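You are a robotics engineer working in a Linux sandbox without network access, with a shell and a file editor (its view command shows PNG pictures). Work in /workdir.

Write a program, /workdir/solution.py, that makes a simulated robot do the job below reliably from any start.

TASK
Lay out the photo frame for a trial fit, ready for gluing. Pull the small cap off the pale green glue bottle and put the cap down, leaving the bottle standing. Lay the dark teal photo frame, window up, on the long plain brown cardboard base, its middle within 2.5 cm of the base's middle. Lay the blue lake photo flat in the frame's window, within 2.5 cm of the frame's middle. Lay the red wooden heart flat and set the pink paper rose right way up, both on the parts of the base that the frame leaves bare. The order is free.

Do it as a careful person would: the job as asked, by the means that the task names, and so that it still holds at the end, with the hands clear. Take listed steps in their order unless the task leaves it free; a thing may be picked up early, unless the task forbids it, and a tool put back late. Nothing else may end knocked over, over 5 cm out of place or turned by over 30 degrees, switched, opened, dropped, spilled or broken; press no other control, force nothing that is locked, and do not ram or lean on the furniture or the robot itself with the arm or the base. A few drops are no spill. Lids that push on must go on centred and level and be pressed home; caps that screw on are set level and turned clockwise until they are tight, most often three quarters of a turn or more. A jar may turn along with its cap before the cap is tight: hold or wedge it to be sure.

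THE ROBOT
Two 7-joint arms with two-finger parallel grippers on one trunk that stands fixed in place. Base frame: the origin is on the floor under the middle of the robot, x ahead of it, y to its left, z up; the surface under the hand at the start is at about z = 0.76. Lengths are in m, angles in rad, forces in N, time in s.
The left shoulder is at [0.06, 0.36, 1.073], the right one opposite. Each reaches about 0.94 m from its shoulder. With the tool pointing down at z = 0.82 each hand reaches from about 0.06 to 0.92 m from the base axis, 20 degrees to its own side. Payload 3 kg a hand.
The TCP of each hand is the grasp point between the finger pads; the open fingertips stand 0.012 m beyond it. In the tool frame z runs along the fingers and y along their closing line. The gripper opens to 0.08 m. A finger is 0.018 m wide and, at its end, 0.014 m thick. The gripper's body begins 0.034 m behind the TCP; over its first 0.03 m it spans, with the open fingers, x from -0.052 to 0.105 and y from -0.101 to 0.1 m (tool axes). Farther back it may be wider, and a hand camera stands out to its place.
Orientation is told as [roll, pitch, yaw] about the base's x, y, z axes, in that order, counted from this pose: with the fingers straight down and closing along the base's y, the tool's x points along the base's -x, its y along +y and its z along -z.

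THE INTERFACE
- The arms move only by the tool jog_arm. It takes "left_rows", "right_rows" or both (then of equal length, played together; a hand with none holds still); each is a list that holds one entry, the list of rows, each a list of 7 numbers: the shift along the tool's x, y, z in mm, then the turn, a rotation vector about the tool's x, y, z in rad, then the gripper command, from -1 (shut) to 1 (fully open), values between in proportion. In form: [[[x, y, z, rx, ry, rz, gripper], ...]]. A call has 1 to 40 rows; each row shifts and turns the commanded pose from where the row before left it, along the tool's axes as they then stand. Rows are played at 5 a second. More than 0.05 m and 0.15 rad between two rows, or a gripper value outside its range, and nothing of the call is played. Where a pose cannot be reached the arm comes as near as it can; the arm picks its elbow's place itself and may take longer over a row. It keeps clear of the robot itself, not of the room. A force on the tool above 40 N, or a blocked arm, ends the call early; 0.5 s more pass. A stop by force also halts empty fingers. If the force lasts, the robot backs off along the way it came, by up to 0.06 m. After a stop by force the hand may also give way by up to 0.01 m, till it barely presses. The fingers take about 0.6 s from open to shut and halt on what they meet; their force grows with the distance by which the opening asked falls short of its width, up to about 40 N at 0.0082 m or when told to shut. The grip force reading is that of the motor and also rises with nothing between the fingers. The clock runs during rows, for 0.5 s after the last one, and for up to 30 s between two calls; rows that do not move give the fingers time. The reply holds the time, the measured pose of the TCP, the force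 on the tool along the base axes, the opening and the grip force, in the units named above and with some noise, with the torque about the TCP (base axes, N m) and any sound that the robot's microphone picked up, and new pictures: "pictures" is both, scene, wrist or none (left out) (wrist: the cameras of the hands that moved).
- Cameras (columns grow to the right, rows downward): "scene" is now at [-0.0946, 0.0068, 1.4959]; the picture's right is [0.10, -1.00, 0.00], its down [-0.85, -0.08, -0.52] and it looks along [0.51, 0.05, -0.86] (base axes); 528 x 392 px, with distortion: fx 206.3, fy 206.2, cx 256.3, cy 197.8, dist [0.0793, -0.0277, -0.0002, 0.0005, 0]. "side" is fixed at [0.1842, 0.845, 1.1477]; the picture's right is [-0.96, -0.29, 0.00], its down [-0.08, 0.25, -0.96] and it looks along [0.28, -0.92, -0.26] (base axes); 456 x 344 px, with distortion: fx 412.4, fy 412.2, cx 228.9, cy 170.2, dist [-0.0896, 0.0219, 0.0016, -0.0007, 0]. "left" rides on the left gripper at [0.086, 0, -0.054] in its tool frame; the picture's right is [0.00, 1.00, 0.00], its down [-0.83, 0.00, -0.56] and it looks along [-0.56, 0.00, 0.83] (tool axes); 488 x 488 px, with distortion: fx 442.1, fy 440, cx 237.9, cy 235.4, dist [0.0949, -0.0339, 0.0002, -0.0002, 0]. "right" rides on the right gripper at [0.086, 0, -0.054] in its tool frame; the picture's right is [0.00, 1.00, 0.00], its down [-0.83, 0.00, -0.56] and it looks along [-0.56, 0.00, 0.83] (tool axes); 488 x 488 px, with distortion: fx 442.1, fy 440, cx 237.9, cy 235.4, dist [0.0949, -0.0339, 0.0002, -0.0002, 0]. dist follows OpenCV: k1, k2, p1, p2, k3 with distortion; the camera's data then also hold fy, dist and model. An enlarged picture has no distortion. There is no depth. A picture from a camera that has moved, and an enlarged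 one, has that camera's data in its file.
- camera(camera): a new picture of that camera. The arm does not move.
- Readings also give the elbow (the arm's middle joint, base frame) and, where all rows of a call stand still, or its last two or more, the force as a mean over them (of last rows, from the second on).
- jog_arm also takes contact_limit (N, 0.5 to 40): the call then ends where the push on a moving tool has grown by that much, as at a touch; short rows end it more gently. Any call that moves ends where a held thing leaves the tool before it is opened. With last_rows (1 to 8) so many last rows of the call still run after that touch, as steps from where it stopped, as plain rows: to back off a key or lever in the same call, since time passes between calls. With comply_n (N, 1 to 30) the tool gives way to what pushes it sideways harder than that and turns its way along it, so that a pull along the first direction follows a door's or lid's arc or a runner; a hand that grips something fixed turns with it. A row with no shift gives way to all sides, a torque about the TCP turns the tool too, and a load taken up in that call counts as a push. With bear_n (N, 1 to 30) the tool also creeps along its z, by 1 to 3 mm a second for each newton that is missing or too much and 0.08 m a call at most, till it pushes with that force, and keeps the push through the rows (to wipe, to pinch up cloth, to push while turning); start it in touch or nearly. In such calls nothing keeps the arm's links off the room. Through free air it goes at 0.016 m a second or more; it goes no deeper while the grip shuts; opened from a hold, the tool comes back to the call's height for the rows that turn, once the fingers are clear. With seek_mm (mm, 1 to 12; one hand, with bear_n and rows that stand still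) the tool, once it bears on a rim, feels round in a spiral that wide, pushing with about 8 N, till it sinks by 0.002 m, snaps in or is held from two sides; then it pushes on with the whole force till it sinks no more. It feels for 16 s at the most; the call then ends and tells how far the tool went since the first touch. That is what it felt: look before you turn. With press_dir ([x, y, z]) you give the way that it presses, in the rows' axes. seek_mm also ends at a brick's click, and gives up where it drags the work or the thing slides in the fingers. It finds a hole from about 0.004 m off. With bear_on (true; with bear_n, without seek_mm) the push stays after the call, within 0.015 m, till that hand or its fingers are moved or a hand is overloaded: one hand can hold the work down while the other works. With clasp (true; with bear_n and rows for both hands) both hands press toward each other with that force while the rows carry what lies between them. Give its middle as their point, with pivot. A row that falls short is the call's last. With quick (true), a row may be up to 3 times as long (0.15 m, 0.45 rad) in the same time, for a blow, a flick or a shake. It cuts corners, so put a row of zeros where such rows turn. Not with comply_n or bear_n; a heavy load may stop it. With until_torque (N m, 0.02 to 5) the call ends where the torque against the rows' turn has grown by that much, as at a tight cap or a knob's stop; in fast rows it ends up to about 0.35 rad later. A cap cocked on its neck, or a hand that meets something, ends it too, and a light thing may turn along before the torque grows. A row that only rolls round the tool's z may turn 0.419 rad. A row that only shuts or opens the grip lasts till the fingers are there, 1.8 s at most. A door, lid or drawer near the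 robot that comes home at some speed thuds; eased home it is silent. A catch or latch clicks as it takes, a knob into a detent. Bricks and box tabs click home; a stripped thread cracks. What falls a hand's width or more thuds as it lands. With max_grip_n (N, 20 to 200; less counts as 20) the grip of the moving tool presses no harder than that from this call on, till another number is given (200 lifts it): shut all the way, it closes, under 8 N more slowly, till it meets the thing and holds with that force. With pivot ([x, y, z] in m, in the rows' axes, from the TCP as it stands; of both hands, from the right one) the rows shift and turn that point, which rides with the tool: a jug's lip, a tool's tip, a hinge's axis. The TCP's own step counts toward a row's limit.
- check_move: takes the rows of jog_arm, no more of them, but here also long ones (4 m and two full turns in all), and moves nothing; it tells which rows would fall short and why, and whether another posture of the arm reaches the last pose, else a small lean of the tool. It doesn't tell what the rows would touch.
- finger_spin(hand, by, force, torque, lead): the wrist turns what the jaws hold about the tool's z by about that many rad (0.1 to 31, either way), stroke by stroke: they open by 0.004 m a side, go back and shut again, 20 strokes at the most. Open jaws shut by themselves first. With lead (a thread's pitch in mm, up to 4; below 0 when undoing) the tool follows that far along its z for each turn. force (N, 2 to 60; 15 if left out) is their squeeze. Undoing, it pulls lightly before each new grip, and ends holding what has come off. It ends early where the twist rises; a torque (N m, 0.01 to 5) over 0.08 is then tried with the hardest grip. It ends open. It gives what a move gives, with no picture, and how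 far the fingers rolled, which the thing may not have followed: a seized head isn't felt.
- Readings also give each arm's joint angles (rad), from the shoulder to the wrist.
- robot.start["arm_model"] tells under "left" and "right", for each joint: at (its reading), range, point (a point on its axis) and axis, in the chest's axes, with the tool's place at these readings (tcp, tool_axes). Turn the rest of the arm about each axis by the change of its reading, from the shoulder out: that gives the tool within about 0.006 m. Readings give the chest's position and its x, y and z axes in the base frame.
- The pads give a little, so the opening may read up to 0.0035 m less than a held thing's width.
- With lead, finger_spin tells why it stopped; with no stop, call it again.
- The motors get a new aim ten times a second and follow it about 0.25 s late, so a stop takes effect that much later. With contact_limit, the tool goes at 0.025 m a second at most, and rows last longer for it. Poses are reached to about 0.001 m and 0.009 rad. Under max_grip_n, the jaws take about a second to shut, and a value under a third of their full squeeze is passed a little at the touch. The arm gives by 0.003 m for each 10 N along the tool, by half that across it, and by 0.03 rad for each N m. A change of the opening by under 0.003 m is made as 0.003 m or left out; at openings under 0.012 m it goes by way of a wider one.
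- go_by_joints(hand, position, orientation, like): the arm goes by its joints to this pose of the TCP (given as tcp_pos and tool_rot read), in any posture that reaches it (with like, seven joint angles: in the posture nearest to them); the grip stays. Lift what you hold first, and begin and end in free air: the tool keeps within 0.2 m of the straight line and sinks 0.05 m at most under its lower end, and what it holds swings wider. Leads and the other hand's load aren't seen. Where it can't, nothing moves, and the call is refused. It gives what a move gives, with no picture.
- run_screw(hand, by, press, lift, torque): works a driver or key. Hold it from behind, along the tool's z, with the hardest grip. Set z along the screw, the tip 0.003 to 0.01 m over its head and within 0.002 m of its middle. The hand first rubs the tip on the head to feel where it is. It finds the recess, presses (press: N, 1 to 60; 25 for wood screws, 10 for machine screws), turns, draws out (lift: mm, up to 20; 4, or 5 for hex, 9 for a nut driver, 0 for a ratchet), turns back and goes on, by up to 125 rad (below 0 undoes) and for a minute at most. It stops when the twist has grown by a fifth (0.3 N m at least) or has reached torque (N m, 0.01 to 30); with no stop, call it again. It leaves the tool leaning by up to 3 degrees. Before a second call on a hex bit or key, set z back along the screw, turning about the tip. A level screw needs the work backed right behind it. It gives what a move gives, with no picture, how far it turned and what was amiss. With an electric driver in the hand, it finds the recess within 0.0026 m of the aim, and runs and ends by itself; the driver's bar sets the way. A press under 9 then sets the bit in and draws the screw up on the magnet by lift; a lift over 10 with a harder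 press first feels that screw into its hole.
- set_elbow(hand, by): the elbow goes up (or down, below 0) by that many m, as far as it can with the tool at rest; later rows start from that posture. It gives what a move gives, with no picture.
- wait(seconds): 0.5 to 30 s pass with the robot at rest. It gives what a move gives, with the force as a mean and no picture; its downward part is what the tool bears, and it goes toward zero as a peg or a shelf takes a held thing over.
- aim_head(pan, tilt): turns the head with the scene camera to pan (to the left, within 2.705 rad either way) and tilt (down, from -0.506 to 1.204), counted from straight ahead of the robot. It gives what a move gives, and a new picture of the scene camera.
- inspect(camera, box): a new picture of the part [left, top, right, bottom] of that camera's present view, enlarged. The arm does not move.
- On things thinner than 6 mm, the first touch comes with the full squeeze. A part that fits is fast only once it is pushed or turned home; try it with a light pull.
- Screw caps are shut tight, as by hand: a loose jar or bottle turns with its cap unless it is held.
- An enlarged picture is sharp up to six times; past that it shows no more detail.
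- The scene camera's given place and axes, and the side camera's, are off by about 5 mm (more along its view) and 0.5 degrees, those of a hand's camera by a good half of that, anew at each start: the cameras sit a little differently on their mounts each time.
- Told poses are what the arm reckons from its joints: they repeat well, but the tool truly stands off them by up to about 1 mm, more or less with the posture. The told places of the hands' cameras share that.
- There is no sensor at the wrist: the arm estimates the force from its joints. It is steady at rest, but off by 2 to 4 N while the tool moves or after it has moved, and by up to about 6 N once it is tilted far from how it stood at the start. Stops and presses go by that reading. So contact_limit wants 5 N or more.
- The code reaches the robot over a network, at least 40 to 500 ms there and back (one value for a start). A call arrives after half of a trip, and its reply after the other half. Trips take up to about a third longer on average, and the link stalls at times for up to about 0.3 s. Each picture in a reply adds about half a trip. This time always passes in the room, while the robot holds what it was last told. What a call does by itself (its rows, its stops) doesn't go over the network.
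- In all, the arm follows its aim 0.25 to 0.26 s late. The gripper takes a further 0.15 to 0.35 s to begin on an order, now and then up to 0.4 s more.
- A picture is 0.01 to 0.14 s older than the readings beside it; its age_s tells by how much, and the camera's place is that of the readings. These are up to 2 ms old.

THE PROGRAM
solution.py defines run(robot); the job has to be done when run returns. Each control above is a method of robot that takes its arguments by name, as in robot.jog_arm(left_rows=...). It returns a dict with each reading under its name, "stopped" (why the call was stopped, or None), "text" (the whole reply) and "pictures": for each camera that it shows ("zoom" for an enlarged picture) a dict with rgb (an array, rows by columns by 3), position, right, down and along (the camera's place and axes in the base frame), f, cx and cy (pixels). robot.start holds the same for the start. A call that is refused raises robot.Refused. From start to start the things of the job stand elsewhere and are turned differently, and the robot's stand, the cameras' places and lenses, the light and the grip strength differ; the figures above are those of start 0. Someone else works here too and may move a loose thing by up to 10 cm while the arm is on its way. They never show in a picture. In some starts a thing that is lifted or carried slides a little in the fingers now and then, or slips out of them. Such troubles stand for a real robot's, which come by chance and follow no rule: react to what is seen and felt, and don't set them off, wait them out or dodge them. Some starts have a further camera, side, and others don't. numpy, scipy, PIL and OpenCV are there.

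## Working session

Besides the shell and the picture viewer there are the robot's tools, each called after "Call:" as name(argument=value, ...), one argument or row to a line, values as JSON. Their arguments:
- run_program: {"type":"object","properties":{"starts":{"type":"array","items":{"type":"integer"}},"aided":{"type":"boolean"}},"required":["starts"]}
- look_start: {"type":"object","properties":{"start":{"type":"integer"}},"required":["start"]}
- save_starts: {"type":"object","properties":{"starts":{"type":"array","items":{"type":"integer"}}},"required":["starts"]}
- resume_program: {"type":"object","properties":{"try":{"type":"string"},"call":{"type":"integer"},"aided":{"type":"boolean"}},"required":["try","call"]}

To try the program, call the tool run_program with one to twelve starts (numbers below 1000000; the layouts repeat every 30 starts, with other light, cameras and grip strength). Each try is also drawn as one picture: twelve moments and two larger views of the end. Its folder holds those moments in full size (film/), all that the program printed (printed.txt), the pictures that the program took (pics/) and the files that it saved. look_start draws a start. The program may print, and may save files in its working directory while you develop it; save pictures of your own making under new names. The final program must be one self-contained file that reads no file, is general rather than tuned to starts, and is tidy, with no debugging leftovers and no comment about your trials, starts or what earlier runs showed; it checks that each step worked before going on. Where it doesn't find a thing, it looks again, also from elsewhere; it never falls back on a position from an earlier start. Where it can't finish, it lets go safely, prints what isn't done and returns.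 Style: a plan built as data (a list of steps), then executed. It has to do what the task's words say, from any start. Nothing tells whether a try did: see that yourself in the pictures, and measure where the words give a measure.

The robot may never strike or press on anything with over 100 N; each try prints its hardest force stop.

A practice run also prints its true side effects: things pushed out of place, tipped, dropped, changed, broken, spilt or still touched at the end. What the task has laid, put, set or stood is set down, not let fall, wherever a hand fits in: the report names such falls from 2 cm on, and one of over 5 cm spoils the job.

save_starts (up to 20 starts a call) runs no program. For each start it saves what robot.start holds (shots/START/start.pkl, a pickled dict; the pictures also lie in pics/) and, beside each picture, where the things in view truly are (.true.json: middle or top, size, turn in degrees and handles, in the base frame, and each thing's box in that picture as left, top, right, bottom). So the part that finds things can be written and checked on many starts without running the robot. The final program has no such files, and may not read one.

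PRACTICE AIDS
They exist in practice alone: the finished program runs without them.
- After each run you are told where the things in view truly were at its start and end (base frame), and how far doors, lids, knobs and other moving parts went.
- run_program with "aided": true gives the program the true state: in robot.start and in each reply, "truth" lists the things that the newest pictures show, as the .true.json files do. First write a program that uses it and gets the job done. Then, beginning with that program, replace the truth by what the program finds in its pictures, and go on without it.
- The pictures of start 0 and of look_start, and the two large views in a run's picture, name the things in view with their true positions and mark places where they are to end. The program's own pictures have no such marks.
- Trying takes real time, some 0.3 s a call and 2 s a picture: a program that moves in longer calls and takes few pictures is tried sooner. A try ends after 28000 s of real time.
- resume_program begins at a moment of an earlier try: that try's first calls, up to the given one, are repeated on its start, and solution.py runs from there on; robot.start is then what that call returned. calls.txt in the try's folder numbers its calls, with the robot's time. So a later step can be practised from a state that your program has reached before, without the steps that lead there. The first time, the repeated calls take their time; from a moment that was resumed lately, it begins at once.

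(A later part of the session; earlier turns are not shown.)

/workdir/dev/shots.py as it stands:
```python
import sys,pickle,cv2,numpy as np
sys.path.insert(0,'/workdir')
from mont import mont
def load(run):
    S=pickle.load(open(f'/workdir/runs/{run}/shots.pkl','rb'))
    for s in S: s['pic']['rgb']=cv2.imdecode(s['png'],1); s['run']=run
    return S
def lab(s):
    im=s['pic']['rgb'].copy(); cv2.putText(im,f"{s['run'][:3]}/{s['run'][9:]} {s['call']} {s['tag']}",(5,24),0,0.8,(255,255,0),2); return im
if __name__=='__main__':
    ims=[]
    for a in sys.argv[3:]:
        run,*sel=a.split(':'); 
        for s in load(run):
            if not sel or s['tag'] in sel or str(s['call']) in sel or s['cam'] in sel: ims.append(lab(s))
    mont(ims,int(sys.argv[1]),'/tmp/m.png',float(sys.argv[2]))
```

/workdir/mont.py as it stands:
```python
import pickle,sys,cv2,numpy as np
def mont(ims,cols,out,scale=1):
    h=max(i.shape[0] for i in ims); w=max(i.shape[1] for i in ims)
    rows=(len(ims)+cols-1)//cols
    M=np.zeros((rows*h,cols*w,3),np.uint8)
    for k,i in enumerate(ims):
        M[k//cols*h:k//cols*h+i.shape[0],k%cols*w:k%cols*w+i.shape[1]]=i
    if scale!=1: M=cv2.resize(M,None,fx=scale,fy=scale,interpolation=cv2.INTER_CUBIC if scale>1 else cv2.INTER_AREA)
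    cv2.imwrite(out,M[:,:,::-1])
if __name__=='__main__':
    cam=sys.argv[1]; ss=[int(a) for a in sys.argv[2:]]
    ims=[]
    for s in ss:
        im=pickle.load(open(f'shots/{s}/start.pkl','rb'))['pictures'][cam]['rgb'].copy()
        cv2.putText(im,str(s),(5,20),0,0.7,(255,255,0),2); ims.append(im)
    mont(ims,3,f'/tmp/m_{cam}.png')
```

Call:
run_program(
  starts=[112,22,4,6,15,18],
)

```text
start 112: the program ran to its end; ended at 116 s after 62 calls; force stops 0; side effects: none; picture: runs/039_start112/film.png
truly, at the start (base frame, m): glue bottle middle [0.826, 0.146, 0.824], turned 121.0 degrees; photo frame middle [0.567, -0.024, 0.765], turned -90.0 degrees; cardboard base top [0.722, -0.263, 0.77], turned 34.0 degrees; lake photo middle [0.8, -0.06, 0.761], its own corners [[0.748, -0.034, 0.76], [0.756, -0.098, 0.76], [0.852, -0.086, 0.76], [0.844, -0.023, 0.76]], 100% lying open; wooden heart middle [0.897, -0.309, 0.762], turned 34.0 degrees; cardboard base middle [0.723, -0.265, 0.765], turned 38.0 degrees; rolled paper rose middle [0.605, -0.421, 0.766], turned -55.0 degrees; glue bottle cap middle [0.826, 0.146, 0.88], turned 121.0 degrees; cardboard dress cut-out middle [0.855, 0.235, 0.762], turned -85.0 degrees; poppies photo middle [0.775, 0.46, 0.762], its own corners [[0.732, 0.499, 0.76], [0.722, 0.436, 0.76], [0.818, 0.421, 0.76], [0.828, 0.484, 0.76]], 100% lying open; cardboard strut middle [0.9, 0.31, 0.762], turned -102.0 degrees; marked backing board middle [0.91, 0.435, 0.762], turned -4.0 degrees
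truly, at the end (base frame, m): glue bottle middle [0.826, 0.146, 0.824], turned 121.0 degrees; photo frame middle [0.723, -0.263, 0.775], turned 122.0 degrees; cardboard base top [0.722, -0.263, 0.77], turned 34.0 degrees; lake photo middle [0.8, -0.06, 0.761], its own corners [[0.748, -0.034, 0.76], [0.756, -0.098, 0.76], [0.852, -0.086, 0.76], [0.844, -0.023, 0.76]], 100% lying open; wooden heart middle [0.769, -0.338, 0.772], turned -29.0 degrees; cardboard base middle [0.722, -0.265, 0.765], turned 38.0 degrees; rolled paper rose middle [0.605, -0.421, 0.766], turned -55.0 degrees; green paper sheet middle [0.85, -0.568, 0.762], its own corners [[0.741, -0.423, 0.761], [0.749, -0.718, 0.77], [0.959, -0.712, 0.774], [0.951, -0.417, 0.761]], 100% lying open; masking tape roll middle [0.98, -0.25, 0.769], turned -90.0 degrees
truly, parts that move: printer power key slides from 0 (shut) to 2 (open) mm: -0 at the start, -0 to -0 on the way, -0 at the end
Not done: pull the cap off and put it down; lay the photo in the window; set the rose right way up on the base; take the right hand clear; see that the cap stands.

start 22: the program ran to its end; ended at 158 s after 75 calls; force stops 0; side effects: none; picture: runs/039_start22/film.png
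truly, at the start (base frame, m): glue bottle middle [0.826, 0.146, 0.824], turned 121.0 degrees; photo frame middle [0.567, -0.024, 0.765], turned -90.0 degrees; cardboard base top [0.722, -0.263, 0.77], turned 34.0 degrees; lake photo middle [0.8, -0.06, 0.761], its own corners [[0.748, -0.034, 0.76], [0.756, -0.098, 0.76], [0.852, -0.086, 0.76], [0.844, -0.023, 0.76]], 100% lying open; wooden heart middle [0.897, -0.309, 0.762], turned 34.0 degrees; cardboard base middle [0.723, -0.265, 0.765], turned 38.0 degrees; rolled paper rose middle [0.605, -0.421, 0.766], turned -55.0 degrees; glue bottle cap middle [0.826, 0.146, 0.88], turned 121.0 degrees
truly, at the end (base frame, m): glue bottle middle [0.826, 0.146, 0.824], turned 121.0 degrees; photo frame middle [0.719, -0.264, 0.775], turned 122.0 degrees; cardboard base top [0.722, -0.263, 0.77], turned 34.0 degrees; lake photo middle [0.8, -0.06, 0.761], its own corners [[0.748, -0.034, 0.76], [0.756, -0.098, 0.76], [0.852, -0.086, 0.76], [0.844, -0.023, 0.76]], 100% lying open; wooden heart middle [0.769, -0.34, 0.772], turned -30.0 degrees; cardboard base middle [0.723, -0.265, 0.765], turned 38.0 degrees; rolled paper rose middle [0.605, -0.421, 0.766], turned -55.0 degrees; green paper sheet middle [0.85, -0.568, 0.762], its own corners [[0.741, -0.423, 0.761], [0.749, -0.718, 0.77], [0.959, -0.712, 0.774], [0.951, -0.417, 0.761]], 100% lying open; masking tape roll middle [0.98, -0.25, 0.769], turned -90.0 degrees; ruler middle [1.015, -0.6, 0.761], turned -91.0 degrees
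truly, parts that move: printer print key slides from 0 (shut) to 2 (open) mm: -0 at the start, -0 to -0 on the way, -0 at the end; glue gun stand turns from 0 (shut) to 95 (open) degrees: 0.2 at the start, 0.2 to 0.2 on the way, 0.2 at the end; printer power key slides from 0 (shut) to 2 (open) mm: -0 at the start, -0 to -0 on the way, -0 at the end; glue gun trigger slides from 0 (shut) to 11 (open) mm: -0 at the start, -0 to -0 on the way, -0 at the end
Trying to lay the frame on the base: the right hand did not get there: stopped in row 10 (right hand): the held thing left the tool; the commanded pose is now the measured one.
Trying to lay the frame on the base: the right hand did not get there: stopped in row 5 (right hand): the held thing left the tool; the commanded pose is now the measured one.
Not done: pull the cap off and put it down; lay the photo in the window; set the rose right way up on the base; take the right hand clear; see that the cap stands.

start 4: the program ran to its end; ended at 102 s after 52 calls; force stops 0; side effects: none; picture: runs/039_start4/film.png
truly, at the start (base frame, m): glue bottle middle [0.684, 0.081, 0.824], turned 171.0 degrees; photo frame middle [0.56, 0.103, 0.765], turned -90.0 degrees; cardboard base top [0.683, -0.184, 0.77], turned -146.0 degrees; lake photo middle [0.75, -0.01, 0.761], its own corners [[0.698, 0.016, 0.76], [0.706, -0.048, 0.76], [0.802, -0.036, 0.76], [0.794, 0.027, 0.76]], 100% lying open; wooden heart middle [0.872, -0.288, 0.762], turned -4.0 degrees; cardboard base middle [0.682, -0.182, 0.765], turned -142.0 degrees; rolled paper rose middle [0.517, -0.299, 0.766], turned -150.0 degrees; glue bottle cap middle [0.684, 0.081, 0.88], turned 171.0 degrees; cardboard dress cut-out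 middle [0.805, 0.285, 0.762], turned -85.0 degrees; poppies photo middle [0.725, 0.51, 0.762], its own corners [[0.682, 0.549, 0.76], [0.672, 0.486, 0.76], [0.768, 0.471, 0.76], [0.778, 0.534, 0.76]], 100% lying open
truly, at the end (base frame, m): glue bottle middle [0.687, 0.08, 0.824], turned 176.0 degrees; photo frame middle [0.683, -0.184, 0.775], turned -58.0 degrees; cardboard base top [0.683, -0.184, 0.77], turned -146.0 degrees; lake photo middle [0.75, -0.01, 0.761], its own corners [[0.698, 0.016, 0.76], [0.706, -0.048, 0.76], [0.802, -0.036, 0.76], [0.794, 0.027, 0.76]], 100% lying open; wooden heart middle [0.733, -0.259, 0.772], turned -4.0 degrees; cardboard base middle [0.682, -0.182, 0.765], turned -142.0 degrees; rolled paper rose middle [0.517, -0.299, 0.766], turned -150.0 degrees; masking tape roll middle [0.93, -0.2, 0.769], turned -90.0 degrees; green paper sheet middle [0.8, -0.518, 0.762], its own corners [[0.691, -0.373, 0.761], [0.699, -0.668, 0.77], [0.909, -0.662, 0.774], [0.901, -0.367, 0.761]], 100% lying open; glue bottle cap middle [0.687, 0.08, 0.88], turned 176.0 degrees; ruler middle [0.965, -0.55, 0.761], turned -91.0 degrees
Not done: pull the cap off and put it down; lay the photo in the window; set the rose right way up on the base; take the right hand clear; see that the cap stands.

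start 6: the program ran to its end; ended at 127 s after 68 calls; force stops 1, the hardest at 40 N; side effects: none; picture: runs/039_start6/film.png
truly, at the start (base frame, m): glue bottle middle [0.759, 0.309, 0.824], turned -31.0 degrees; photo frame middle [0.507, -0.017, 0.765], turned -90.0 degrees; cardboard base top [0.68, -0.21, 0.77], turned -4.0 degrees; lake photo middle [0.8, -0.06, 0.761], its own corners [[0.748, -0.034, 0.76], [0.756, -0.098, 0.76], [0.852, -0.086, 0.76], [0.844, -0.023, 0.76]], 100% lying open; wooden heart middle [0.853, -0.257, 0.762], turned 104.0 degrees; cardboard base middle [0.679, -0.212, 0.765], turned 0.0 degrees; rolled paper rose middle [0.584, -0.239, 0.766], turned 56.0 degrees; glue bottle cap middle [0.759, 0.309, 0.88], turned -31.0 degrees; cardboard dress cut-out middle [0.855, 0.235, 0.762], turned -85.0 degrees; poppies photo middle [0.775, 0.46, 0.762], its own corners [[0.732, 0.499, 0.76], [0.722, 0.436, 0.76], [0.818, 0.421, 0.76], [0.828, 0.484, 0.76]], 100% lying open
truly, at the end (base frame, m): glue bottle middle [0.759, 0.309, 0.824], turned -31.0 degrees; photo frame middle [0.682, -0.21, 0.775], turned -96.0 degrees; cardboard base top [0.68, -0.21, 0.77], turned -4.0 degrees; lake photo middle [0.8, -0.06, 0.761], its own corners [[0.748, -0.034, 0.76], [0.756, -0.098, 0.76], [0.852, -0.086, 0.76], [0.844, -0.023, 0.76]], 100% lying open; wooden heart middle [0.687, -0.124, 0.772], turned 42.0 degrees; cardboard base middle [0.679, -0.212, 0.765], turned 0.0 degrees; rolled paper rose middle [0.673, -0.297, 0.776], turned 58.0 degrees; masking tape roll middle [0.98, -0.25, 0.769], turned -90.0 degrees; glue bottle cap middle [0.759, 0.309, 0.88], turned -31.0 degrees; cardboard dress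 cut-out middle [0.855, 0.235, 0.762], turned -85.0 degrees
Not done: pull the cap off and put it down; lay the photo in the window; set the rose right way up on the base; take the right hand clear; see that the cap stands.

start 15: the program ran to its end; ended at 148 s after 75 calls; force stops 0; side effects: heart doesn't lie flat; picture: runs/039_start15/film.png
truly, at the start (base frame, m): glue bottle middle [0.886, 0.096, 0.824], turned 71.0 degrees; photo frame middle [0.526, 0.093, 0.765], turned -90.0 degrees; cardboard base top [0.68, -0.21, 0.77], turned -4.0 degrees; lake photo middle [0.8, -0.06, 0.761], its own corners [[0.748, -0.034, 0.76], [0.756, -0.098, 0.76], [0.852, -0.086, 0.76], [0.844, -0.023, 0.76]], 100% lying open; wooden heart middle [0.851, -0.245, 0.762], turned 12.0 degrees; cardboard base middle [0.679, -0.212, 0.765], turned 0.0 degrees; rolled paper rose middle [0.54, -0.276, 0.766], turned -3.0 degrees; glue bottle cap middle [0.886, 0.096, 0.88], turned 71.0 degrees; poppies photo middle [0.775, 0.46, 0.762], its own corners [[0.732, 0.499, 0.76], [0.722, 0.436, 0.76], [0.818, 0.421, 0.76], [0.828, 0.484, 0.76]], 100% lying open; cardboard dress cut-out middle [0.855, 0.235, 0.762], turned -85.0 degrees; cardboard strut middle [0.9, 0.31, 0.762], turned -102.0 degrees
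truly, at the end (base frame, m): glue bottle middle [0.886, 0.096, 0.824], turned 71.0 degrees; photo frame middle [0.681, -0.208, 0.775], turned -95.0 degrees; cardboard base top [0.68, -0.21, 0.77], turned -4.0 degrees; lake photo middle [0.8, -0.06, 0.761], its own corners [[0.748, -0.034, 0.76], [0.756, -0.098, 0.76], [0.852, -0.086, 0.76], [0.844, -0.023, 0.76]], 100% lying open; wooden heart middle [0.687, -0.133, 0.78], turned -19.0 degrees; cardboard base middle [0.679, -0.212, 0.765], turned 0.0 degrees; rolled paper rose middle [0.54, -0.276, 0.766], turned -3.0 degrees
truly, parts that move: printer power key slides from 0 (shut) to 2 (open) mm: -0 at the start, -0 to -0 on the way, -0 at the end
Trying to lay the heart on the base: the heart is not in the fingers (opening 0.0036 m).
Not done: pull the cap off and put it down; lay the photo in the window; set the rose right way up on the base; take the right hand clear; see that the cap stands.

start 18: the program ran to its end; ended at 113 s after 49 calls; force stops 0; side effects: none; picture: runs/039_start18/film.png
truly, at the start (base frame, m): glue bottle middle [0.751, -0.002, 0.824], turned 105.0 degrees; photo frame middle [0.526, -0.134, 0.765], turned -90.0 degrees; cardboard base top [0.68, -0.26, 0.77], turned -4.0 degrees; lake photo middle [0.8, -0.11, 0.761], its own corners [[0.748, -0.084, 0.76], [0.756, -0.148, 0.76], [0.852, -0.136, 0.76], [0.844, -0.072, 0.76]], 100% lying open; wooden heart middle [0.868, -0.371, 0.762], turned -108.0 degrees; cardboard base middle [0.679, -0.262, 0.765], turned 0.0 degrees; rolled paper rose middle [0.533, -0.46, 0.766], turned -85.0 degrees; glue bottle cap middle [0.751, -0.002, 0.88], turned 105.0 degrees; cardboard dress cut-out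 middle [0.855, 0.185, 0.762], turned -85.0 degrees; cardboard strut middle [0.9, 0.26, 0.762], turned -102.0 degrees; poppies photo middle [0.775, 0.41, 0.762], its own corners [[0.732, 0.449, 0.76], [0.722, 0.386, 0.76], [0.818, 0.371, 0.76], [0.828, 0.434, 0.76]], 100% lying open; marked backing board middle [0.91, 0.385, 0.762], turned -4.0 degrees
truly, at the end (base frame, m): glue bottle middle [0.751, -0.002, 0.824], turned 105.0 degrees; photo frame middle [0.681, -0.259, 0.775], turned -95.0 degrees; cardboard base top [0.68, -0.26, 0.77], turned -4.0 degrees; lake photo middle [0.8, -0.11, 0.761], its own corners [[0.748, -0.084, 0.76], [0.756, -0.148, 0.76], [0.852, -0.136, 0.76], [0.844, -0.072, 0.76]], 100% lying open; wooden heart middle [0.685, -0.173, 0.772], turned -49.0 degrees; cardboard base middle [0.679, -0.262, 0.765], turned 0.0 degrees; rolled paper rose middle [0.533, -0.46, 0.766], turned -85.0 degrees; green paper sheet middle [0.85, -0.618, 0.762], its own corners [[0.741, -0.473, 0.761], [0.749, -0.768, 0.77], [0.959, -0.761, 0.774], [0.951, -0.467, 0.761]], 100% lying open; masking tape roll middle [0.98, -0.3, 0.769], turned -90.0 degrees; glue bottle cap middle [0.751, -0.002, 0.88], turned 105.0 degrees
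truly, parts that move: glue gun stand turns from 0 (shut) to 95 (open) degrees: 0.2 at the start, 0.2 to 0.2 on the way, 0.2 at the end; printer print key slides from 0 (shut) to 2 (open) mm: -0 at the start, -0 to -0 on the way, -0 at the end
Not done: pull the cap off and put it down; lay the photo in the window; set the rose right way up on the base; take the right hand clear; see that the cap stands.
```

```bash
cd /workdir; for s in 15 6; do echo == $s; awk '/STEP lay the heart/{f=1} f' runs/039_start$s/log.txt | cut -c1-190; done; echo == 4;  awk '/STEP lay the frame/{f=1} f' runs/039_start4/log.txt | cut -c1-170 | head -24
```

```text
== 15
STEP lay the heart on the base 27
  28 t=56.1 jog r n=10 p=[0.8276, -0.2492, 0.852] F=[0.0, -0.4, 0.7] op=0.0799 
 see 29 heart 0.87 [ 0.8531 -0.2426  0.76  ] 105.0 
  30 t=58.0 jog r n=5 p=[0.8522, -0.2425, 0.7899] F=[0.1, -0.5, 0.4] op=0.0036 
  31 t=62.3 jog r n=21 p=[0.8525, -0.2428, 0.7779] F=[0.1, 0.8, 0.0] op=0.0033 stopped in row 19 (right hand): the force on the tool changed by as much as was asked; the commanded pose now l
  32 t=65.1 jog r n=11 p=[0.7938, -0.3027, 0.7741] F=[1.8, 0.9, 5.5] op=0.0033 
  33 t=66.5 jog r n=4 p=[0.7926, -0.3028, 0.8072] F=[-0.8, 0.3, 1.1] op=0.0036 
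  34 t=68.9 jog r n=9 p=[0.5813, -0.1521, 1.0079] F=[-0.2, -0.5, 0.2] op=0.0799 
 see 35 frame 0.93 [ 0.6809 -0.2078  0.77  ] -4.8 
 see 35 base 0.74 [ 0.6822 -0.2102  0.76  ] 85.2 
  36 t=74.1 go_ r n=0 p=[0.7796, -0.2949, 0.9701] F=[-0.6, 0.9, 1.2] op=0.0799 
  37 t=75.6 jog r n=4 p=[0.7809, -0.2959, 0.8574] F=[-0.1, 0.1, -0.1] op=0.0799 
 see 38 heart 0.19 NONE 
  39 t=77.2 jog r n=3 p=[0.7808, -0.2954, 0.9692] F=[-0.8, 0.1, 0.3] op=0.0799 
  40 t=84.1 go_ r n=0 p=[0.806, -0.3099, 0.9701] F=[0.4, -0.4, 2.4] op=0.0799 
  41 t=85.6 jog r n=4 p=[0.8066, -0.3104, 0.8569] F=[-0.8, 0.0, -0.5] op=0.0799 
 see 42 heart 0.22 NONE 
  43 t=90.2 jog r n=19 p=[0.4211, -0.4513, 1.1504] F=[-0.9, 0.8, 0.5] op=0.0799 
 survey heart 0.21 NONE
  49 t=95.4 jog r n=13 p=[0.7177, -0.0861, 1.0107] F=[-1.2, -0.5, 0.1] op=0.0799 
 see 50 heart 0.00 NONE 
  51 t=98.4 jog r n=7 p=[0.72, -0.3578, 1.0075] F=[0.0, 0.4, 0.4] op=0.0799 
 see 52 heart 0.76 [ 0.815  -0.2821  0.76  ] 84.0 
  53 t=101.6 jog r n=7 p=[0.8138, -0.2985, 0.857] F=[0.0, 0.0, 1.0] op=0.0799 
 see 54 heart 0.80 [ 0.8108 -0.2746  0.76  ] 237.0 
  55 t=103.5 jog r n=5 p=[0.8064, -0.2746, 0.7984] F=[-0.9, 0.7, 0.7] op=0.0502 
  56 t=104.3 jog r n=1 p=[0.8069, -0.2744, 0.7899] F=[-0.3, -1.3, 2.3] op=0.0502 
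  57 t=109.2 jog r n=25 p=[0.8073, -0.2739, 0.7724] F=[-0.6, 0.9, 1.3] op=0.0502 stopped in row 21 (right hand): the force on the tool changed by as much as was asked; the commanded pose now
  58 t=110.0 jog r n=1 p=[0.8074, -0.2739, 0.7725] F=[-0.6, 0.9, 1.2] op=0.0502 
  59 t=113.8 jog r n=4 p=[0.8073, -0.2736, 0.7725] F=[-0.4, -0.1, 2.5] op=0.0036 
PRINT Trying to lay the heart on the base: the heart is not in the fingers (opening 0.0036 m).
  60 t=115.1 jog r n=4 p=[0.8073, -0.2736, 0.7725] F=[-0.3, -0.1, 2.5] op=0.0036 
  61 t=116.5 jog r n=2 p=[0.8073, -0.2736, 0.7725] F=[-0.3, 0.0, 2.7] op=0.0234 
  62 t=119.9 jog r n=14 p=[0.8068, -0.2735, 0.9702] F=[-1.3, 0.5, 0.2] op=0.0234 
  63 t=123.2 jog r n=12 p=[0.7963, -0.2781, 0.8585] F=[-1.2, 1.2, 1.0] op=0.0799 
 see 64 heart 0.91 [ 0.8196 -0.2918  0.76  ] 54.0 
  65 t=125.1 jog r n=5 p=[0.8169, -0.2883, 0.7975] F=[0.0, -0.1, 1.9] op=0.0502 
  66 t=125.9 jog r n=1 p=[0.819, -0.2875, 0.7894] F=[-0.5, -0.5, 0.4] op=0.0502 
  67 t=130.7 jog r n=25 p=[0.8184, -0.2874, 0.7727] F=[-0.3, 0.4, 1.8] op=0.0502 stopped in row 21 (right hand): the force on the tool changed by as much as was asked; the commanded pose now
  68 t=131.4 jog r n=1 p=[0.8185, -0.2874, 0.7727] F=[-0.6, 0.5, 1.9] op=0.0502 
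  69 t=134.4 jog r n=4 p=[0.8184, -0.2875, 0.7727] F=[-0.4, 0.4, 0.5] op=0.0281 
  70 t=138.6 jog r n=18 p=[0.685, -0.1227, 0.8021] F=[-1.1, -0.3, 1.3] op=0.0281 
  71 t=142.4 jog r n=16 p=[0.686, -0.1232, 0.783] F=[-0.4, 1.0, 0.4] op=0.0281 
  72 t=143.8 jog r n=2 p=[0.6859, -0.1229, 0.7833] F=[-2.5, -0.4, 0.2] op=0.0439 
  73 t=145.3 jog r n=4 p=[0.6855, -0.1231, 0.8334] F=[-0.4, 0.6, 1.5] op=0.0439 
  74 t=147.7 jog r n=7 p=[0.5814, -0.2685, 1.0089] F=[0.5, 0.2, 0.8] op=0.0799 
 see 75 frame 0.93 [ 0.681  -0.2076  0.77  ] -5.0 
 see 75 base 0.67 [ 0.682 -0.21   0.76 ] 85.4 
 see 75 heart 0.64 [ 0.6927 -0.1252  0.77  ] 117.0 
PRINT Not done: pull the cap off and put it down; lay the photo in the window; set the rose right way up on the base; take the right hand clear; see that the cap stands.
== 6
STEP lay the heart on the base 42
  43 t=79.7 go_ r n=0 p=[0.8511, -0.2596, 0.9701] F=[-1.4, 0.1, -1.2] op=0.0799 
  44 t=81.2 jog r n=4 p=[0.8502, -0.2587, 0.8581] F=[0.6, -0.5, -0.2] op=0.0799 
 see 45 heart 0.88 [ 0.8517 -0.2584  0.76  ] 192.0 
  46 t=83.0 jog r n=5 p=[0.8514, -0.2593, 0.7904] F=[-0.4, 1.6, 1.0] op=0.0037 
  47 t=87.0 jog r n=21 p=[0.8516, -0.2587, 0.7775] F=[0.2, 0.8, 1.3] op=0.0037 stopped in row 17 (right hand): the force on the tool changed by as much as was asked; the commanded pose now l
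  48 t=88.2 jog r n=10 p=[0.8382, -0.2671, 0.7776] F=[-0.8, -0.1, 1.6] op=0.0039 stopped in row 4 (right hand): the force on the tool passed its limit at 40 N (the readings are from after th
  49 t=89.6 jog r n=4 p=[0.8375, -0.2666, 0.8119] F=[0.5, 0.8, -2.4] op=0.0037 
  50 t=91.4 jog r n=6 p=[0.7964, -0.2117, 1.0089] F=[-0.9, 0.2, 0.3] op=0.08 
 see 51 frame 0.91 [ 0.683  -0.2107  0.77  ] -5.8 
 see 51 base 0.66 [ 0.6796 -0.212   0.76  ] 85.1 
 see 51 rose 0.85 [ 0.6741 -0.2971  0.77  ] 0.0 
  52 t=93.8 jog r n=5 p=[0.8037, -0.3078, 0.8572] F=[-0.8, 1.1, -0.1] op=0.08 
 see 53 heart 0.88 [ 0.845  -0.2626  0.76  ] 189.0 
  54 t=95.5 jog r n=3 p=[0.8038, -0.3078, 0.9703] F=[1.1, 0.2, -1.5] op=0.08 
  55 t=102.1 go_ r n=0 p=[0.8324, -0.2535, 0.9703] F=[-1.6, -0.2, -0.4] op=0.08 
  56 t=103.5 jog r n=4 p=[0.8325, -0.253, 0.8582] F=[-0.1, 1.4, 0.4] op=0.08 
 see 57 heart 0.90 [ 0.8464 -0.2627  0.76  ] 189.0 
  58 t=105.3 jog r n=5 p=[0.8448, -0.2674, 0.7969] F=[-1.0, 2.3, 1.3] op=0.05 
  59 t=106.2 jog r n=1 p=[0.8449, -0.2663, 0.7889] F=[0.4, 0.1, 0.7] op=0.05 
  60 t=110.9 jog r n=24 p=[0.8451, -0.2664, 0.772] F=[-2.0, 0.6, 1.4] op=0.0498 stopped in row 21 (right hand): the force on the tool changed by as much as was asked; the commanded pose now 
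  61 t=111.7 jog r n=1 p=[0.8451, -0.2664, 0.772] F=[-0.8, 1.3, -0.2] op=0.05 
  62 t=114.0 jog r n=4 p=[0.8451, -0.2664, 0.7721] F=[-0.8, 1.4, 0.2] op=0.0274 
  63 t=118.3 jog r n=18 p=[0.6825, -0.1261, 0.8033] F=[-0.9, 0.2, -0.3] op=0.0274 
  64 t=122.3 jog r n=17 p=[0.683, -0.1266, 0.783] F=[-1.7, 0.4, 0.0] op=0.0274 
  65 t=123.6 jog r n=2 p=[0.683, -0.1266, 0.783] F=[-1.8, 0.5, -0.2] op=0.0435 
  66 t=125.0 jog r n=4 p=[0.6826, -0.1267, 0.8333] F=[-0.5, 0.6, -1.3] op=0.0435 
  67 t=126.6 jog r n=5 p=[0.6791, -0.0954, 1.0091] F=[-1.2, 1.3, -2.0] op=0.08 
 see 68 frame 0.95 [ 0.682  -0.2103  0.77  ] -5.5 
 see 68 base 0.63 [ 0.6812 -0.2111  0.76  ] 85.0 
 see 68 heart 0.90 [ 0.6868 -0.1242  0.77  ] 129.0 
 see 68 rose 0.84 [ 0.6735 -0.2967  0.77  ] 0.0 
PRINT Not done: pull the cap off and put it down; lay the photo in the window; set the rose right way up on the base; take the right hand clear; see that the cap stands.
== 4
STEP lay the frame on the base 14
  15 t=24.9 jog r n=10 p=[0.6848, -0.2988, 1.0108] F=[0.4, 1.8, 1.5] op=0.08 
 see 16 base 0.89 [ 0.6838 -0.1845  0.76  ] 122.5 
  17 t=28.4 jog r n=12 p=[0.4998, 0.1033, 0.9248] F=[-1.2, 0.9, 2.8] op=0.08 
 see 18 frame 0.92 [0.5596 0.1021 0.76  ] -0.1 
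 window [-0.8 -1.2] [1.  1.  1.  0.9] 1.003 seated False
  19 t=31.0 jog r n=9 p=[0.5599, 0.0565, 0.8035] F=[1.0, 1.9, 2.4] op=0.04 
  20 t=35.2 jog r n=18 p=[0.5598, 0.0565, 0.7779] F=[0.7, 0.3, 4.4] op=0.04 
  21 t=37.6 jog r n=4 p=[0.5598, 0.0565, 0.7779] F=[0.8, 0.3, 3.9] op=0.0186 
  22 t=43.2 jog r n=25 p=[0.7077, -0.223, 0.8072] F=[-0.5, 3.6, 1.2] op=0.0186 
  23 t=47.0 jog r n=16 p=[0.7072, -0.2226, 0.788] F=[-0.8, 0.7, 4.6] op=0.0186 
  24 t=48.3 jog r n=2 p=[0.7074, -0.2229, 0.7875] F=[-0.4, 1.3, 3.1] op=0.0347 
  25 t=49.7 jog r n=4 p=[0.7072, -0.2231, 0.8378] F=[-0.5, 2.0, -0.2] op=0.0347 
  26 t=51.7 jog r n=6 p=[0.5677, -0.1843, 1.0085] F=[-0.3, 1.7, 1.3] op=0.08 
 see 27 frame 0.93 [ 0.6831 -0.1851  0.77  ] 32.1 
 see 27 base 0.73 [ 0.6847 -0.1839  0.76  ] 122.3 
STEP lay the heart on the base 27
  28 t=55.1 jog r n=11 p=[0.8408, -0.2902, 0.8524] F=[-0.8, -0.3, 2.7] op=0.08 
 see 29 heart 0.91 [ 0.8734 -0.2869  0.76  ] 84.0 
  30 t=56.9 jog r n=5 p=[0.8724, -0.286, 0.7891] F=[-1.2, 1.6, 3.2] op=0.0037 
  31 t=60.5 jog r n=20 p=[0.8725, -0.2873, 0.778] F=[-1.6, 1.6, 4.5] op=0.0037 stopped in row 15 (right hand): the force on the tool changed by as much as was asked; the 
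  32 t=63.3 jog r n=11 p=[0.7974, -0.3063, 0.7739] F=[10.5, 2.1, 7.8] op=0.0037 
  33 t=64.6 jog r n=4 p=[0.7948, -0.3066, 0.8034] F=[0.1, 0.1, 1.9] op=0.0037 
  34 t=67.8 jog r n=9 p=[0.569, -0.1823, 1.0087] F=[-0.3, 2.3, 2.0] op=0.0798 
```

View /workdir/runs/039_start15/film.png

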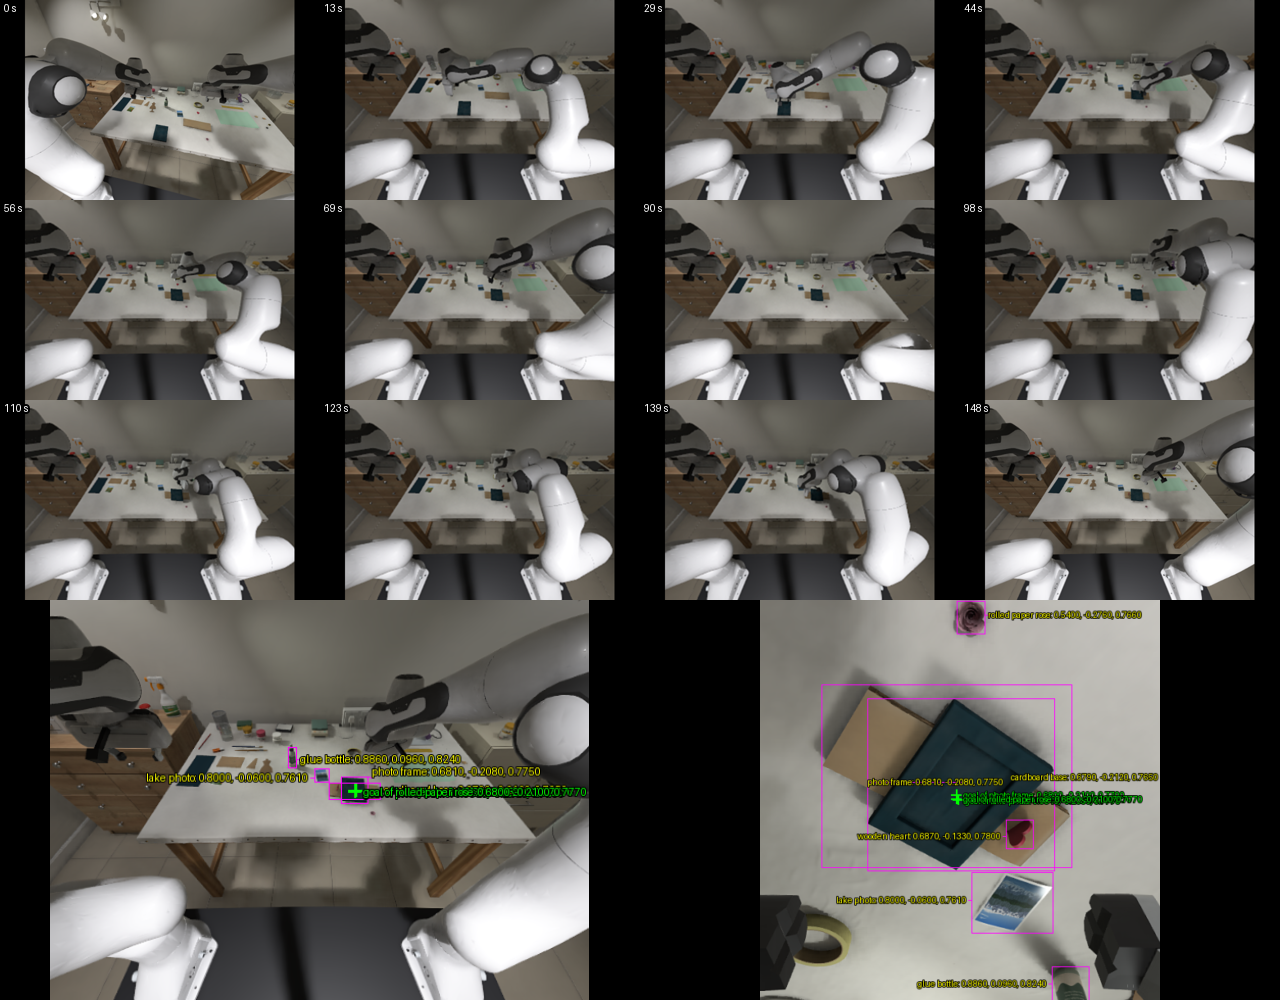

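```bash
cd /workdir; for s in 112 22 18 4; do echo == $s; awk '/STEP lay the heart/{f=1} f' runs/039_start$s/log.txt | grep -E "heart|n=1[01] p=\[0\.[78][0-9]*, -0\.[0-9]*, 0\.77|n=4 p=\[0\.[78][0-9]*, -0\.[0-9]*, 0\.77" | cut -c1-140; done; python3 dev/shots.py 3 0.9 039_start15:29:38:42:54:64:75
```

```text
== 112
STEP lay the heart on the base 27
 see 30 heart 0.88 [ 0.8952 -0.3077  0.76  ] 123.0 
 see 38 heart 0.36 NONE 
 see 42 heart 0.00 NONE 
 survey heart 0.93 [ 0.9004 -0.3164  0.76  ] 0.0
 see 51 heart 0.88 [ 0.8926 -0.3131  0.76  ] 120.0 
  56 t=103.9 jog r n=4 p=[0.8964, -0.3097, 0.7753] F=[-2.7, 1.6, 0.1] op=0.0268 
 see 62 heart 0.88 [ 0.7695 -0.3353  0.77  ] 60.0 
== 22
STEP lay the heart on the base 50
 see 53 heart 0.88 [ 0.8948 -0.3091  0.76  ] 123.0 
 see 61 heart 0.64 [ 0.8802 -0.3248  0.76  ] 24.0 
 see 64 heart 0.89 [ 0.8866 -0.3246  0.76  ] 117.0 
  69 t=144.7 jog r n=4 p=[0.8894, -0.3212, 0.7748] F=[1.1, -1.5, -0.2] op=0.0272 
 see 75 heart 0.88 [ 0.7709 -0.3373  0.77  ] 60.0 
== 18
STEP lay the heart on the base 27
 see 30 heart 0.89 [ 0.8678 -0.372   0.76  ] 345.0 
 see 38 heart 0.96 [ 0.8559 -0.3728  0.76  ] 342.0 
  43 t=97.3 jog r n=4 p=[0.8571, -0.3765, 0.7739] F=[2.6, 1.2, 1.2] op=0.0269 
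 see 49 heart 0.92 [ 0.6864 -0.1695  0.77  ] 42.0 
== 4
STEP lay the heart on the base 27
 see 29 heart 0.91 [ 0.8734 -0.2869  0.76  ] 84.0 
  32 t=63.3 jog r n=11 p=[0.7974, -0.3063, 0.7739] F=[10.5, 2.1, 7.8] op=0.0037 
 see 37 heart 0.89 [ 0.8614 -0.2922  0.76  ] 84.0 
 see 41 heart 0.89 [ 0.8585 -0.2893  0.76  ] 84.0 
  46 t=91.2 jog r n=4 p=[0.863, -0.2878, 0.7747] F=[1.7, 0.7, 0.2] op=0.0269 
 see 52 heart 0.89 [ 0.733  -0.2578  0.77  ] 87.0 
```

View /tmp/m.png

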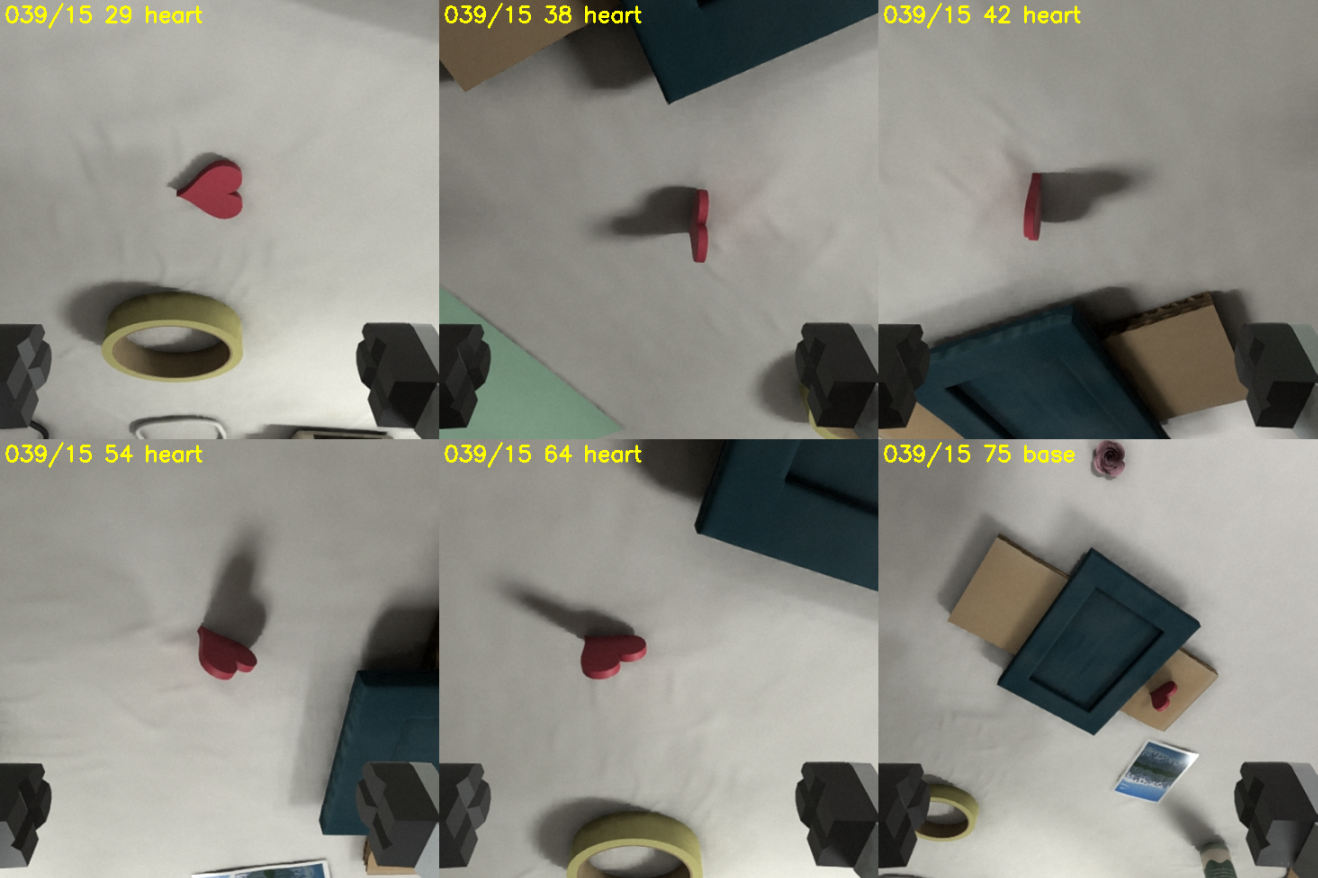

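```bash
cd /workdir; sed -n '/    def patches/,/^def spot_patch/p' src/d_vision.py; sed -n '/^def window_outline/,$p' src/d_vision.py; head -12 src/d_vision.py; cat dev/exp_rose3.py
```

```text
    def patches(self, evidence, z, thinnest=0.0):
        """Middle at a height, and short and long side, of each patch of evidence, without hollows and thin spurs."""
        solid = (smooth(evidence, 0.0015 / self.step) > 0.5).astype(np.uint8)
        brush = cv2.getStructuringElement(cv2.MORPH_ELLIPSE, (int(thinnest * self.scale(z) / self.step) | 1,) * 2)
        solid = cv2.morphologyEx(solid, cv2.MORPH_OPEN, brush)
        for contour in cv2.findContours(solid, cv2.RETR_EXTERNAL, cv2.CHAIN_APPROX_SIMPLE)[0]:
            hull = cv2.convexHull(contour)
            moments = cv2.moments(hull)
            if moments['m00'] > 6:
                sides = (np.sort(cv2.minAreaRect(hull)[1]) + 1) * self.step / self.scale(z)
                yield self.place(np.array([moments['m01'], moments['m10']]) / moments['m00'], z), sides

    def table_edge(self, start, end, ys):
        """The first x, coming toward the robot, at which the colour changes all along the table's front; or None."""
        xs = np.arange(start, end, -self.step / 2)
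        points = lattice(xs, ys, [TABLE]).reshape(len(xs), len(ys), 3)
        colours = np.dstack([self.sample(np.where(self.seen, self.logs[..., k], np.nan), points) for k in range(3)])
        change = np.percentile(np.nan_to_num(np.abs(colours[8:] - colours[:-8]).max(-1)), 35, axis=1)
        if change.max() < 0.06:
            return None
        first = np.argmax(change >= 0.06)
        crest = np.maximum(change[first:first + 14] - 0.7 * change[first:first + 14].max(), 0)
        return xs[first + 4] - self.step / 2 * (crest @ np.arange(len(crest))) / crest.sum()

    def free_space(self, edge, boxes):
        """A layer that tells how far each place is from anything on the table but these boxes."""
        odd = self.seen & (self.places[..., 0] > edge + 0.02) & (np.abs(self.tint[..., :2]).max(-1) > 0.18)
        for box in boxes:
            odd &= ~self.covered(box, 0.015)
        return ndimage.distance_transform_edt(~ndimage.binary_opening(odd)) * self.step


def box_mean(layers, length, width):
    return cv2.blur(layers, (width | 1, length | 1), borderType=cv2.BORDER_CONSTANT)


def filled(layers, length, width):
    """Rates rectangles by the evidence in them and none beside them. Layers: evidence, and where it is known."""
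    rim = max(2, width // 5)
    means = [box_mean(layers[..., :2], *extent) for extent in ((length, width), (rim, width), (length, rim))]
    inside, ends, sides = (mean[..., 0] / np.maximum(mean[..., 1], 0.45) for mean in means)
    beside = [np.roll(np.maximum(mean, 0), way * (extent // 2 + rim), axis) for way in (-1, 1)
              for axis, (mean, extent) in enumerate(((ends, length), (sides, width)))]
    return (inside - 0.7 * np.max(beside, axis=0) - 0.3 * np.mean(beside, axis=0)) * (0.7 + 0.3 * means[0][..., 1])


def margined(layers, length, width):
    """Rates rectangles by the evidence in them and a light margin round them. Layers: as for filled, and lightness."""
    known, light, margin = layers[..., 1] > 0.99, layers[..., 2], 0
    for way, (axis, extent, strip) in product((-1, 1), ((0, length, (1, width)), (1, width, (length, 1)))):
        rise = ramp(np.roll(light, way, axis) - np.roll(light, -way, axis), 0.05, 0.3)
        rise *= np.roll(known, 1, axis) & np.roll(known, -1, axis)
        margin += np.roll(box_mean(rise, *strip), way * (extent // 2), axis) / 4
    return margin * (0.4 + 0.6 * box_mean(layers[..., 0], length, width))


def hand_view(picture):
    """The chart of a hand camera's picture, about as fine as the picture."""
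    distance = (TABLE - picture['position'][2]) / picture['along'][2]
    step = 1.1 * distance / picture['f']
    return View([picture], picture['position'] + distance * picture['along'], 560 * step, step, FINGERS_IN_VIEW)


def heart_shape(points):
    """Which points lie on a heart whose lobes point along x."""
    x, y = points[..., 0], np.abs(points[..., 1])
    return (np.hypot(x - 0.0063, y - 0.0078) < 0.0082) | ((x < 0.0063) & (y < np.minimum(x + 0.0145, 0.014)))


def fallen_cap_shape(points):
    """Which points lie on a fallen cap whose narrow, closed end points along x."""
    x, y = points[..., 0], np.abs(points[..., 1])
    return (np.abs(x) < 0.0115) & (y < 0.0065 - 0.087 * x)


SHAPES = {'heart': (heart_shape, 0.0017), 'cap': (fallen_cap_shape, -0.0006)}  # with the x of the centre of the area
MILLIMETRE_GRID = lattice(*[np.linspace(-0.02, 0.02, 41)] * 2, [0])


def fallen_cap(view, cap):
    """The cap if it lies on its side: from straight above it then covers some 290 square millimetres, not 150."""
    return cap if view.sample(view.like('cap'), cap.at + MILLIMETRE_GRID + 0.01 * UP, 0).sum() > 220 else None


def overturned_rose(view, rose):
    """The rose, with its yaw toward the petals, if from straight above it shows its pale and even underside."""
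    x, y, _ = MILLIMETRE_GRID.T
    disc = MILLIMETRE_GRID[np.hypot((x + 0.0028) / 0.0065, y / 0.008) < 1] + 0.011 * UP
    light = view.tint[..., 2]
    rough = np.abs(light - smooth(light, 5))
    rose = min((rose._replace(yaw=yaw) for yaw in np.arange(0, 360, 10) * DEG),
               key=lambda guess: view.sample(rough, to_world(guess, disc), 0).mean())
    disc = to_world(rose, disc)
    return rose if view.sample(rough, disc, 0).mean() < 0.03 and view.sample(light, disc, 0).mean() > -0.95 else None


def nozzle_shows(view, bottle):
    """Whether the top of the bottle is purple, as it is without the cap."""
    nozzle = bottle.at + lattice([-0.001, 0.001], [-0.001, 0.001], [CAP_SEAT + 0.003, CAP_SEAT + 0.007])
    return view.sample(view.like('bottle'), nozzle, 0).mean() > 0.25


def held_collar(picture):
    """Which pixels between the fingers, in a hand camera's picture, show the collar of a held bottle."""
    row, column = int(picture['cy']), int(picture['cx'])
    purple = np.log(cv2.blur(picture['rgb'][row:, column - 100:column + 100], (7, 7)) + 8.0) @ [1, -2, 1]
    return purple > np.mean(np.percentile(purple, [40, 92]))


def spot_patch(view, name, allowed, z):
def window_outline(view, frame):
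    """The rim of the frame's window, which need not be cut in its very middle; None while something lies there."""
    top = frame._replace(at=frame.at + SIZE['frame'][2] * UP)
    inside = to_world(top, lattice(*[np.linspace(-0.5, 0.5, 15)] * 2, [0]) * [*WINDOW, 0])
    if view.sample(view.like('frame'), inside, 0).mean() < 0.8:
        return None
    return view.snap(-view.logs.mean(-1), top, WINDOW, reach=0.004)


def lies_within(view, window, photo):
    """Whether the photo lies flat in the window. Seen at a slant, one that rests on the rim is out of shape."""
    outline = print_outline(view, photo, shear=True)
    slant = max(0.45, apart(view.eye, photo.at) / (view.eye[2] - photo.at[2]))
    return outline.strain / slant < 2.3 * DEG and outline.scale < 1.005 and apart(window.at, photo.at) < 0.011


def survey_pictures(robot):
    """Enlarged pictures of the head camera that cover the table."""
    whole = robot.aim_head(pan=0.0, tilt=0.82)['pictures']['scene']
    height, width = whole['rgb'].shape[:2]
    pictures = []
    for xs, ys in product(((0.13, 0.6), (0.58, 1.25)), ((-0.6, 0.02), (-0.02, 0.58))):
        corners = np.column_stack(pixels_of(whole, lattice(xs, ys, [TABLE]))).clip(0, [width - 1, height - 1])
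        box = [int(value) for value in (*corners.min(0), *corners.max(0))]
        pictures.append(robot.inspect(camera='scene', box=box)['pictures']['zoom'])
    return pictures
# ---------------------------------------------------------------- seeing

FINGERS_IN_VIEW = 0.27  # a hand camera's picture is used down to this tangent; the fingers lie below
PHOTO_PRINT = (0.091, 0.058)  # the picture inside the photo's white margin
COLLAR_HEIGHT = 0.102  # the bottle is known by its purple collar
NOZZLE_WIDTH = 0.012
# Small things are known by the sides of their patch of colour.
PATCH = {'heart': (0.027, 0.031), 'rose': (0.023, 0.026), 'bottle': (0.022, 0.029), 'cap': (0.014, 0.017)}
LEAST_SCORE = {'base': 0.45, 'frame': 0.5, 'photo': 0.35, 'heart': 0.55, 'rose': 0.5, 'bottle': 0.35, 'cap': 0.5}

# How much of each side of a rectangle shows, its seen size over its true size, and how far it is out of shape.
Outline = namedtuple('Outline', 'thing sides scale strain')

# ======== development only: top views of the rose, upright and overturned
def rose_tilt(): return TRUTH['rolled paper rose']['tilt']
def top_look(job,ways=ROUND,tag='rosetop'):
    hand=job.right
    for _ in range(2):
        t=true_thing('rose'); job.things['rose']=t; hand.asked=OPEN
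        hand.begin([Option([view_of('rose',t,tool(way,56*DEG))]) for way in ways],job.room(hand,'rose'))
        job.robot.tag=tag; hand.picture(); job.robot.tag='x'
        log('TOP',job.robot.n,{k:v for k,v in TRUTH['rolled paper rose'].items() if k in('centre','yaw','tilt')})
        if apart(true_thing('rose').at,t.at)<0.01: break
    return true_thing('rose')
def around(job):
    for w in (0,120,240): top_look(job,(w+np.array([-30,0,30]))*DEG)
def experiment(job):
    hand=job.right; rng=np.random.default_rng(job.robot.n+int(1e5*job.edge)); around(job); done=0
    for k in range(5):
        t=true_thing('rose'); opts=[]
        goal=t.at if done==0 else job.bare_spot('rose')
        for way,w2 in product(ROUND,ROUND):
            grip=tips_on(t.at+0.001*UP,tool(way,116*DEG)); end=Pose(goal+0.058*UP,tool(w2,12*DEG))
            opts.append(Option([shifted(grip,0.03*UP),grip,shifted(grip,0.05*UP),shifted(end,0.015*UP),end],rng.uniform(0,0.5)))
        opts=[opts[i] for i in rng.choice(len(opts),50,replace=False)]
        hand.asked=0.045; _,grip,lifted,over,end=hand.begin(opts,job.room(hand,'rose')).poses
        hand.feel(grip,step=0.003); hand.jaws(0,20)
        hand.play([lifted,over],0.02); hand.play([end],0.006); hand.jaws(0.045); hand.move(shifted(hand.pose,0.05*UP),step=0.015)
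        job.robot.camera(camera='scene'); top_look(job)
        if rose_tilt()>100: around(job); break
    job.reviewed=True
TRIES=1
UNCAPPING=LAYING=TIDYING=[]
PLAN=[PLAN[0],Step('exp','right',experiment,lambda job:job.reviewed)]
```

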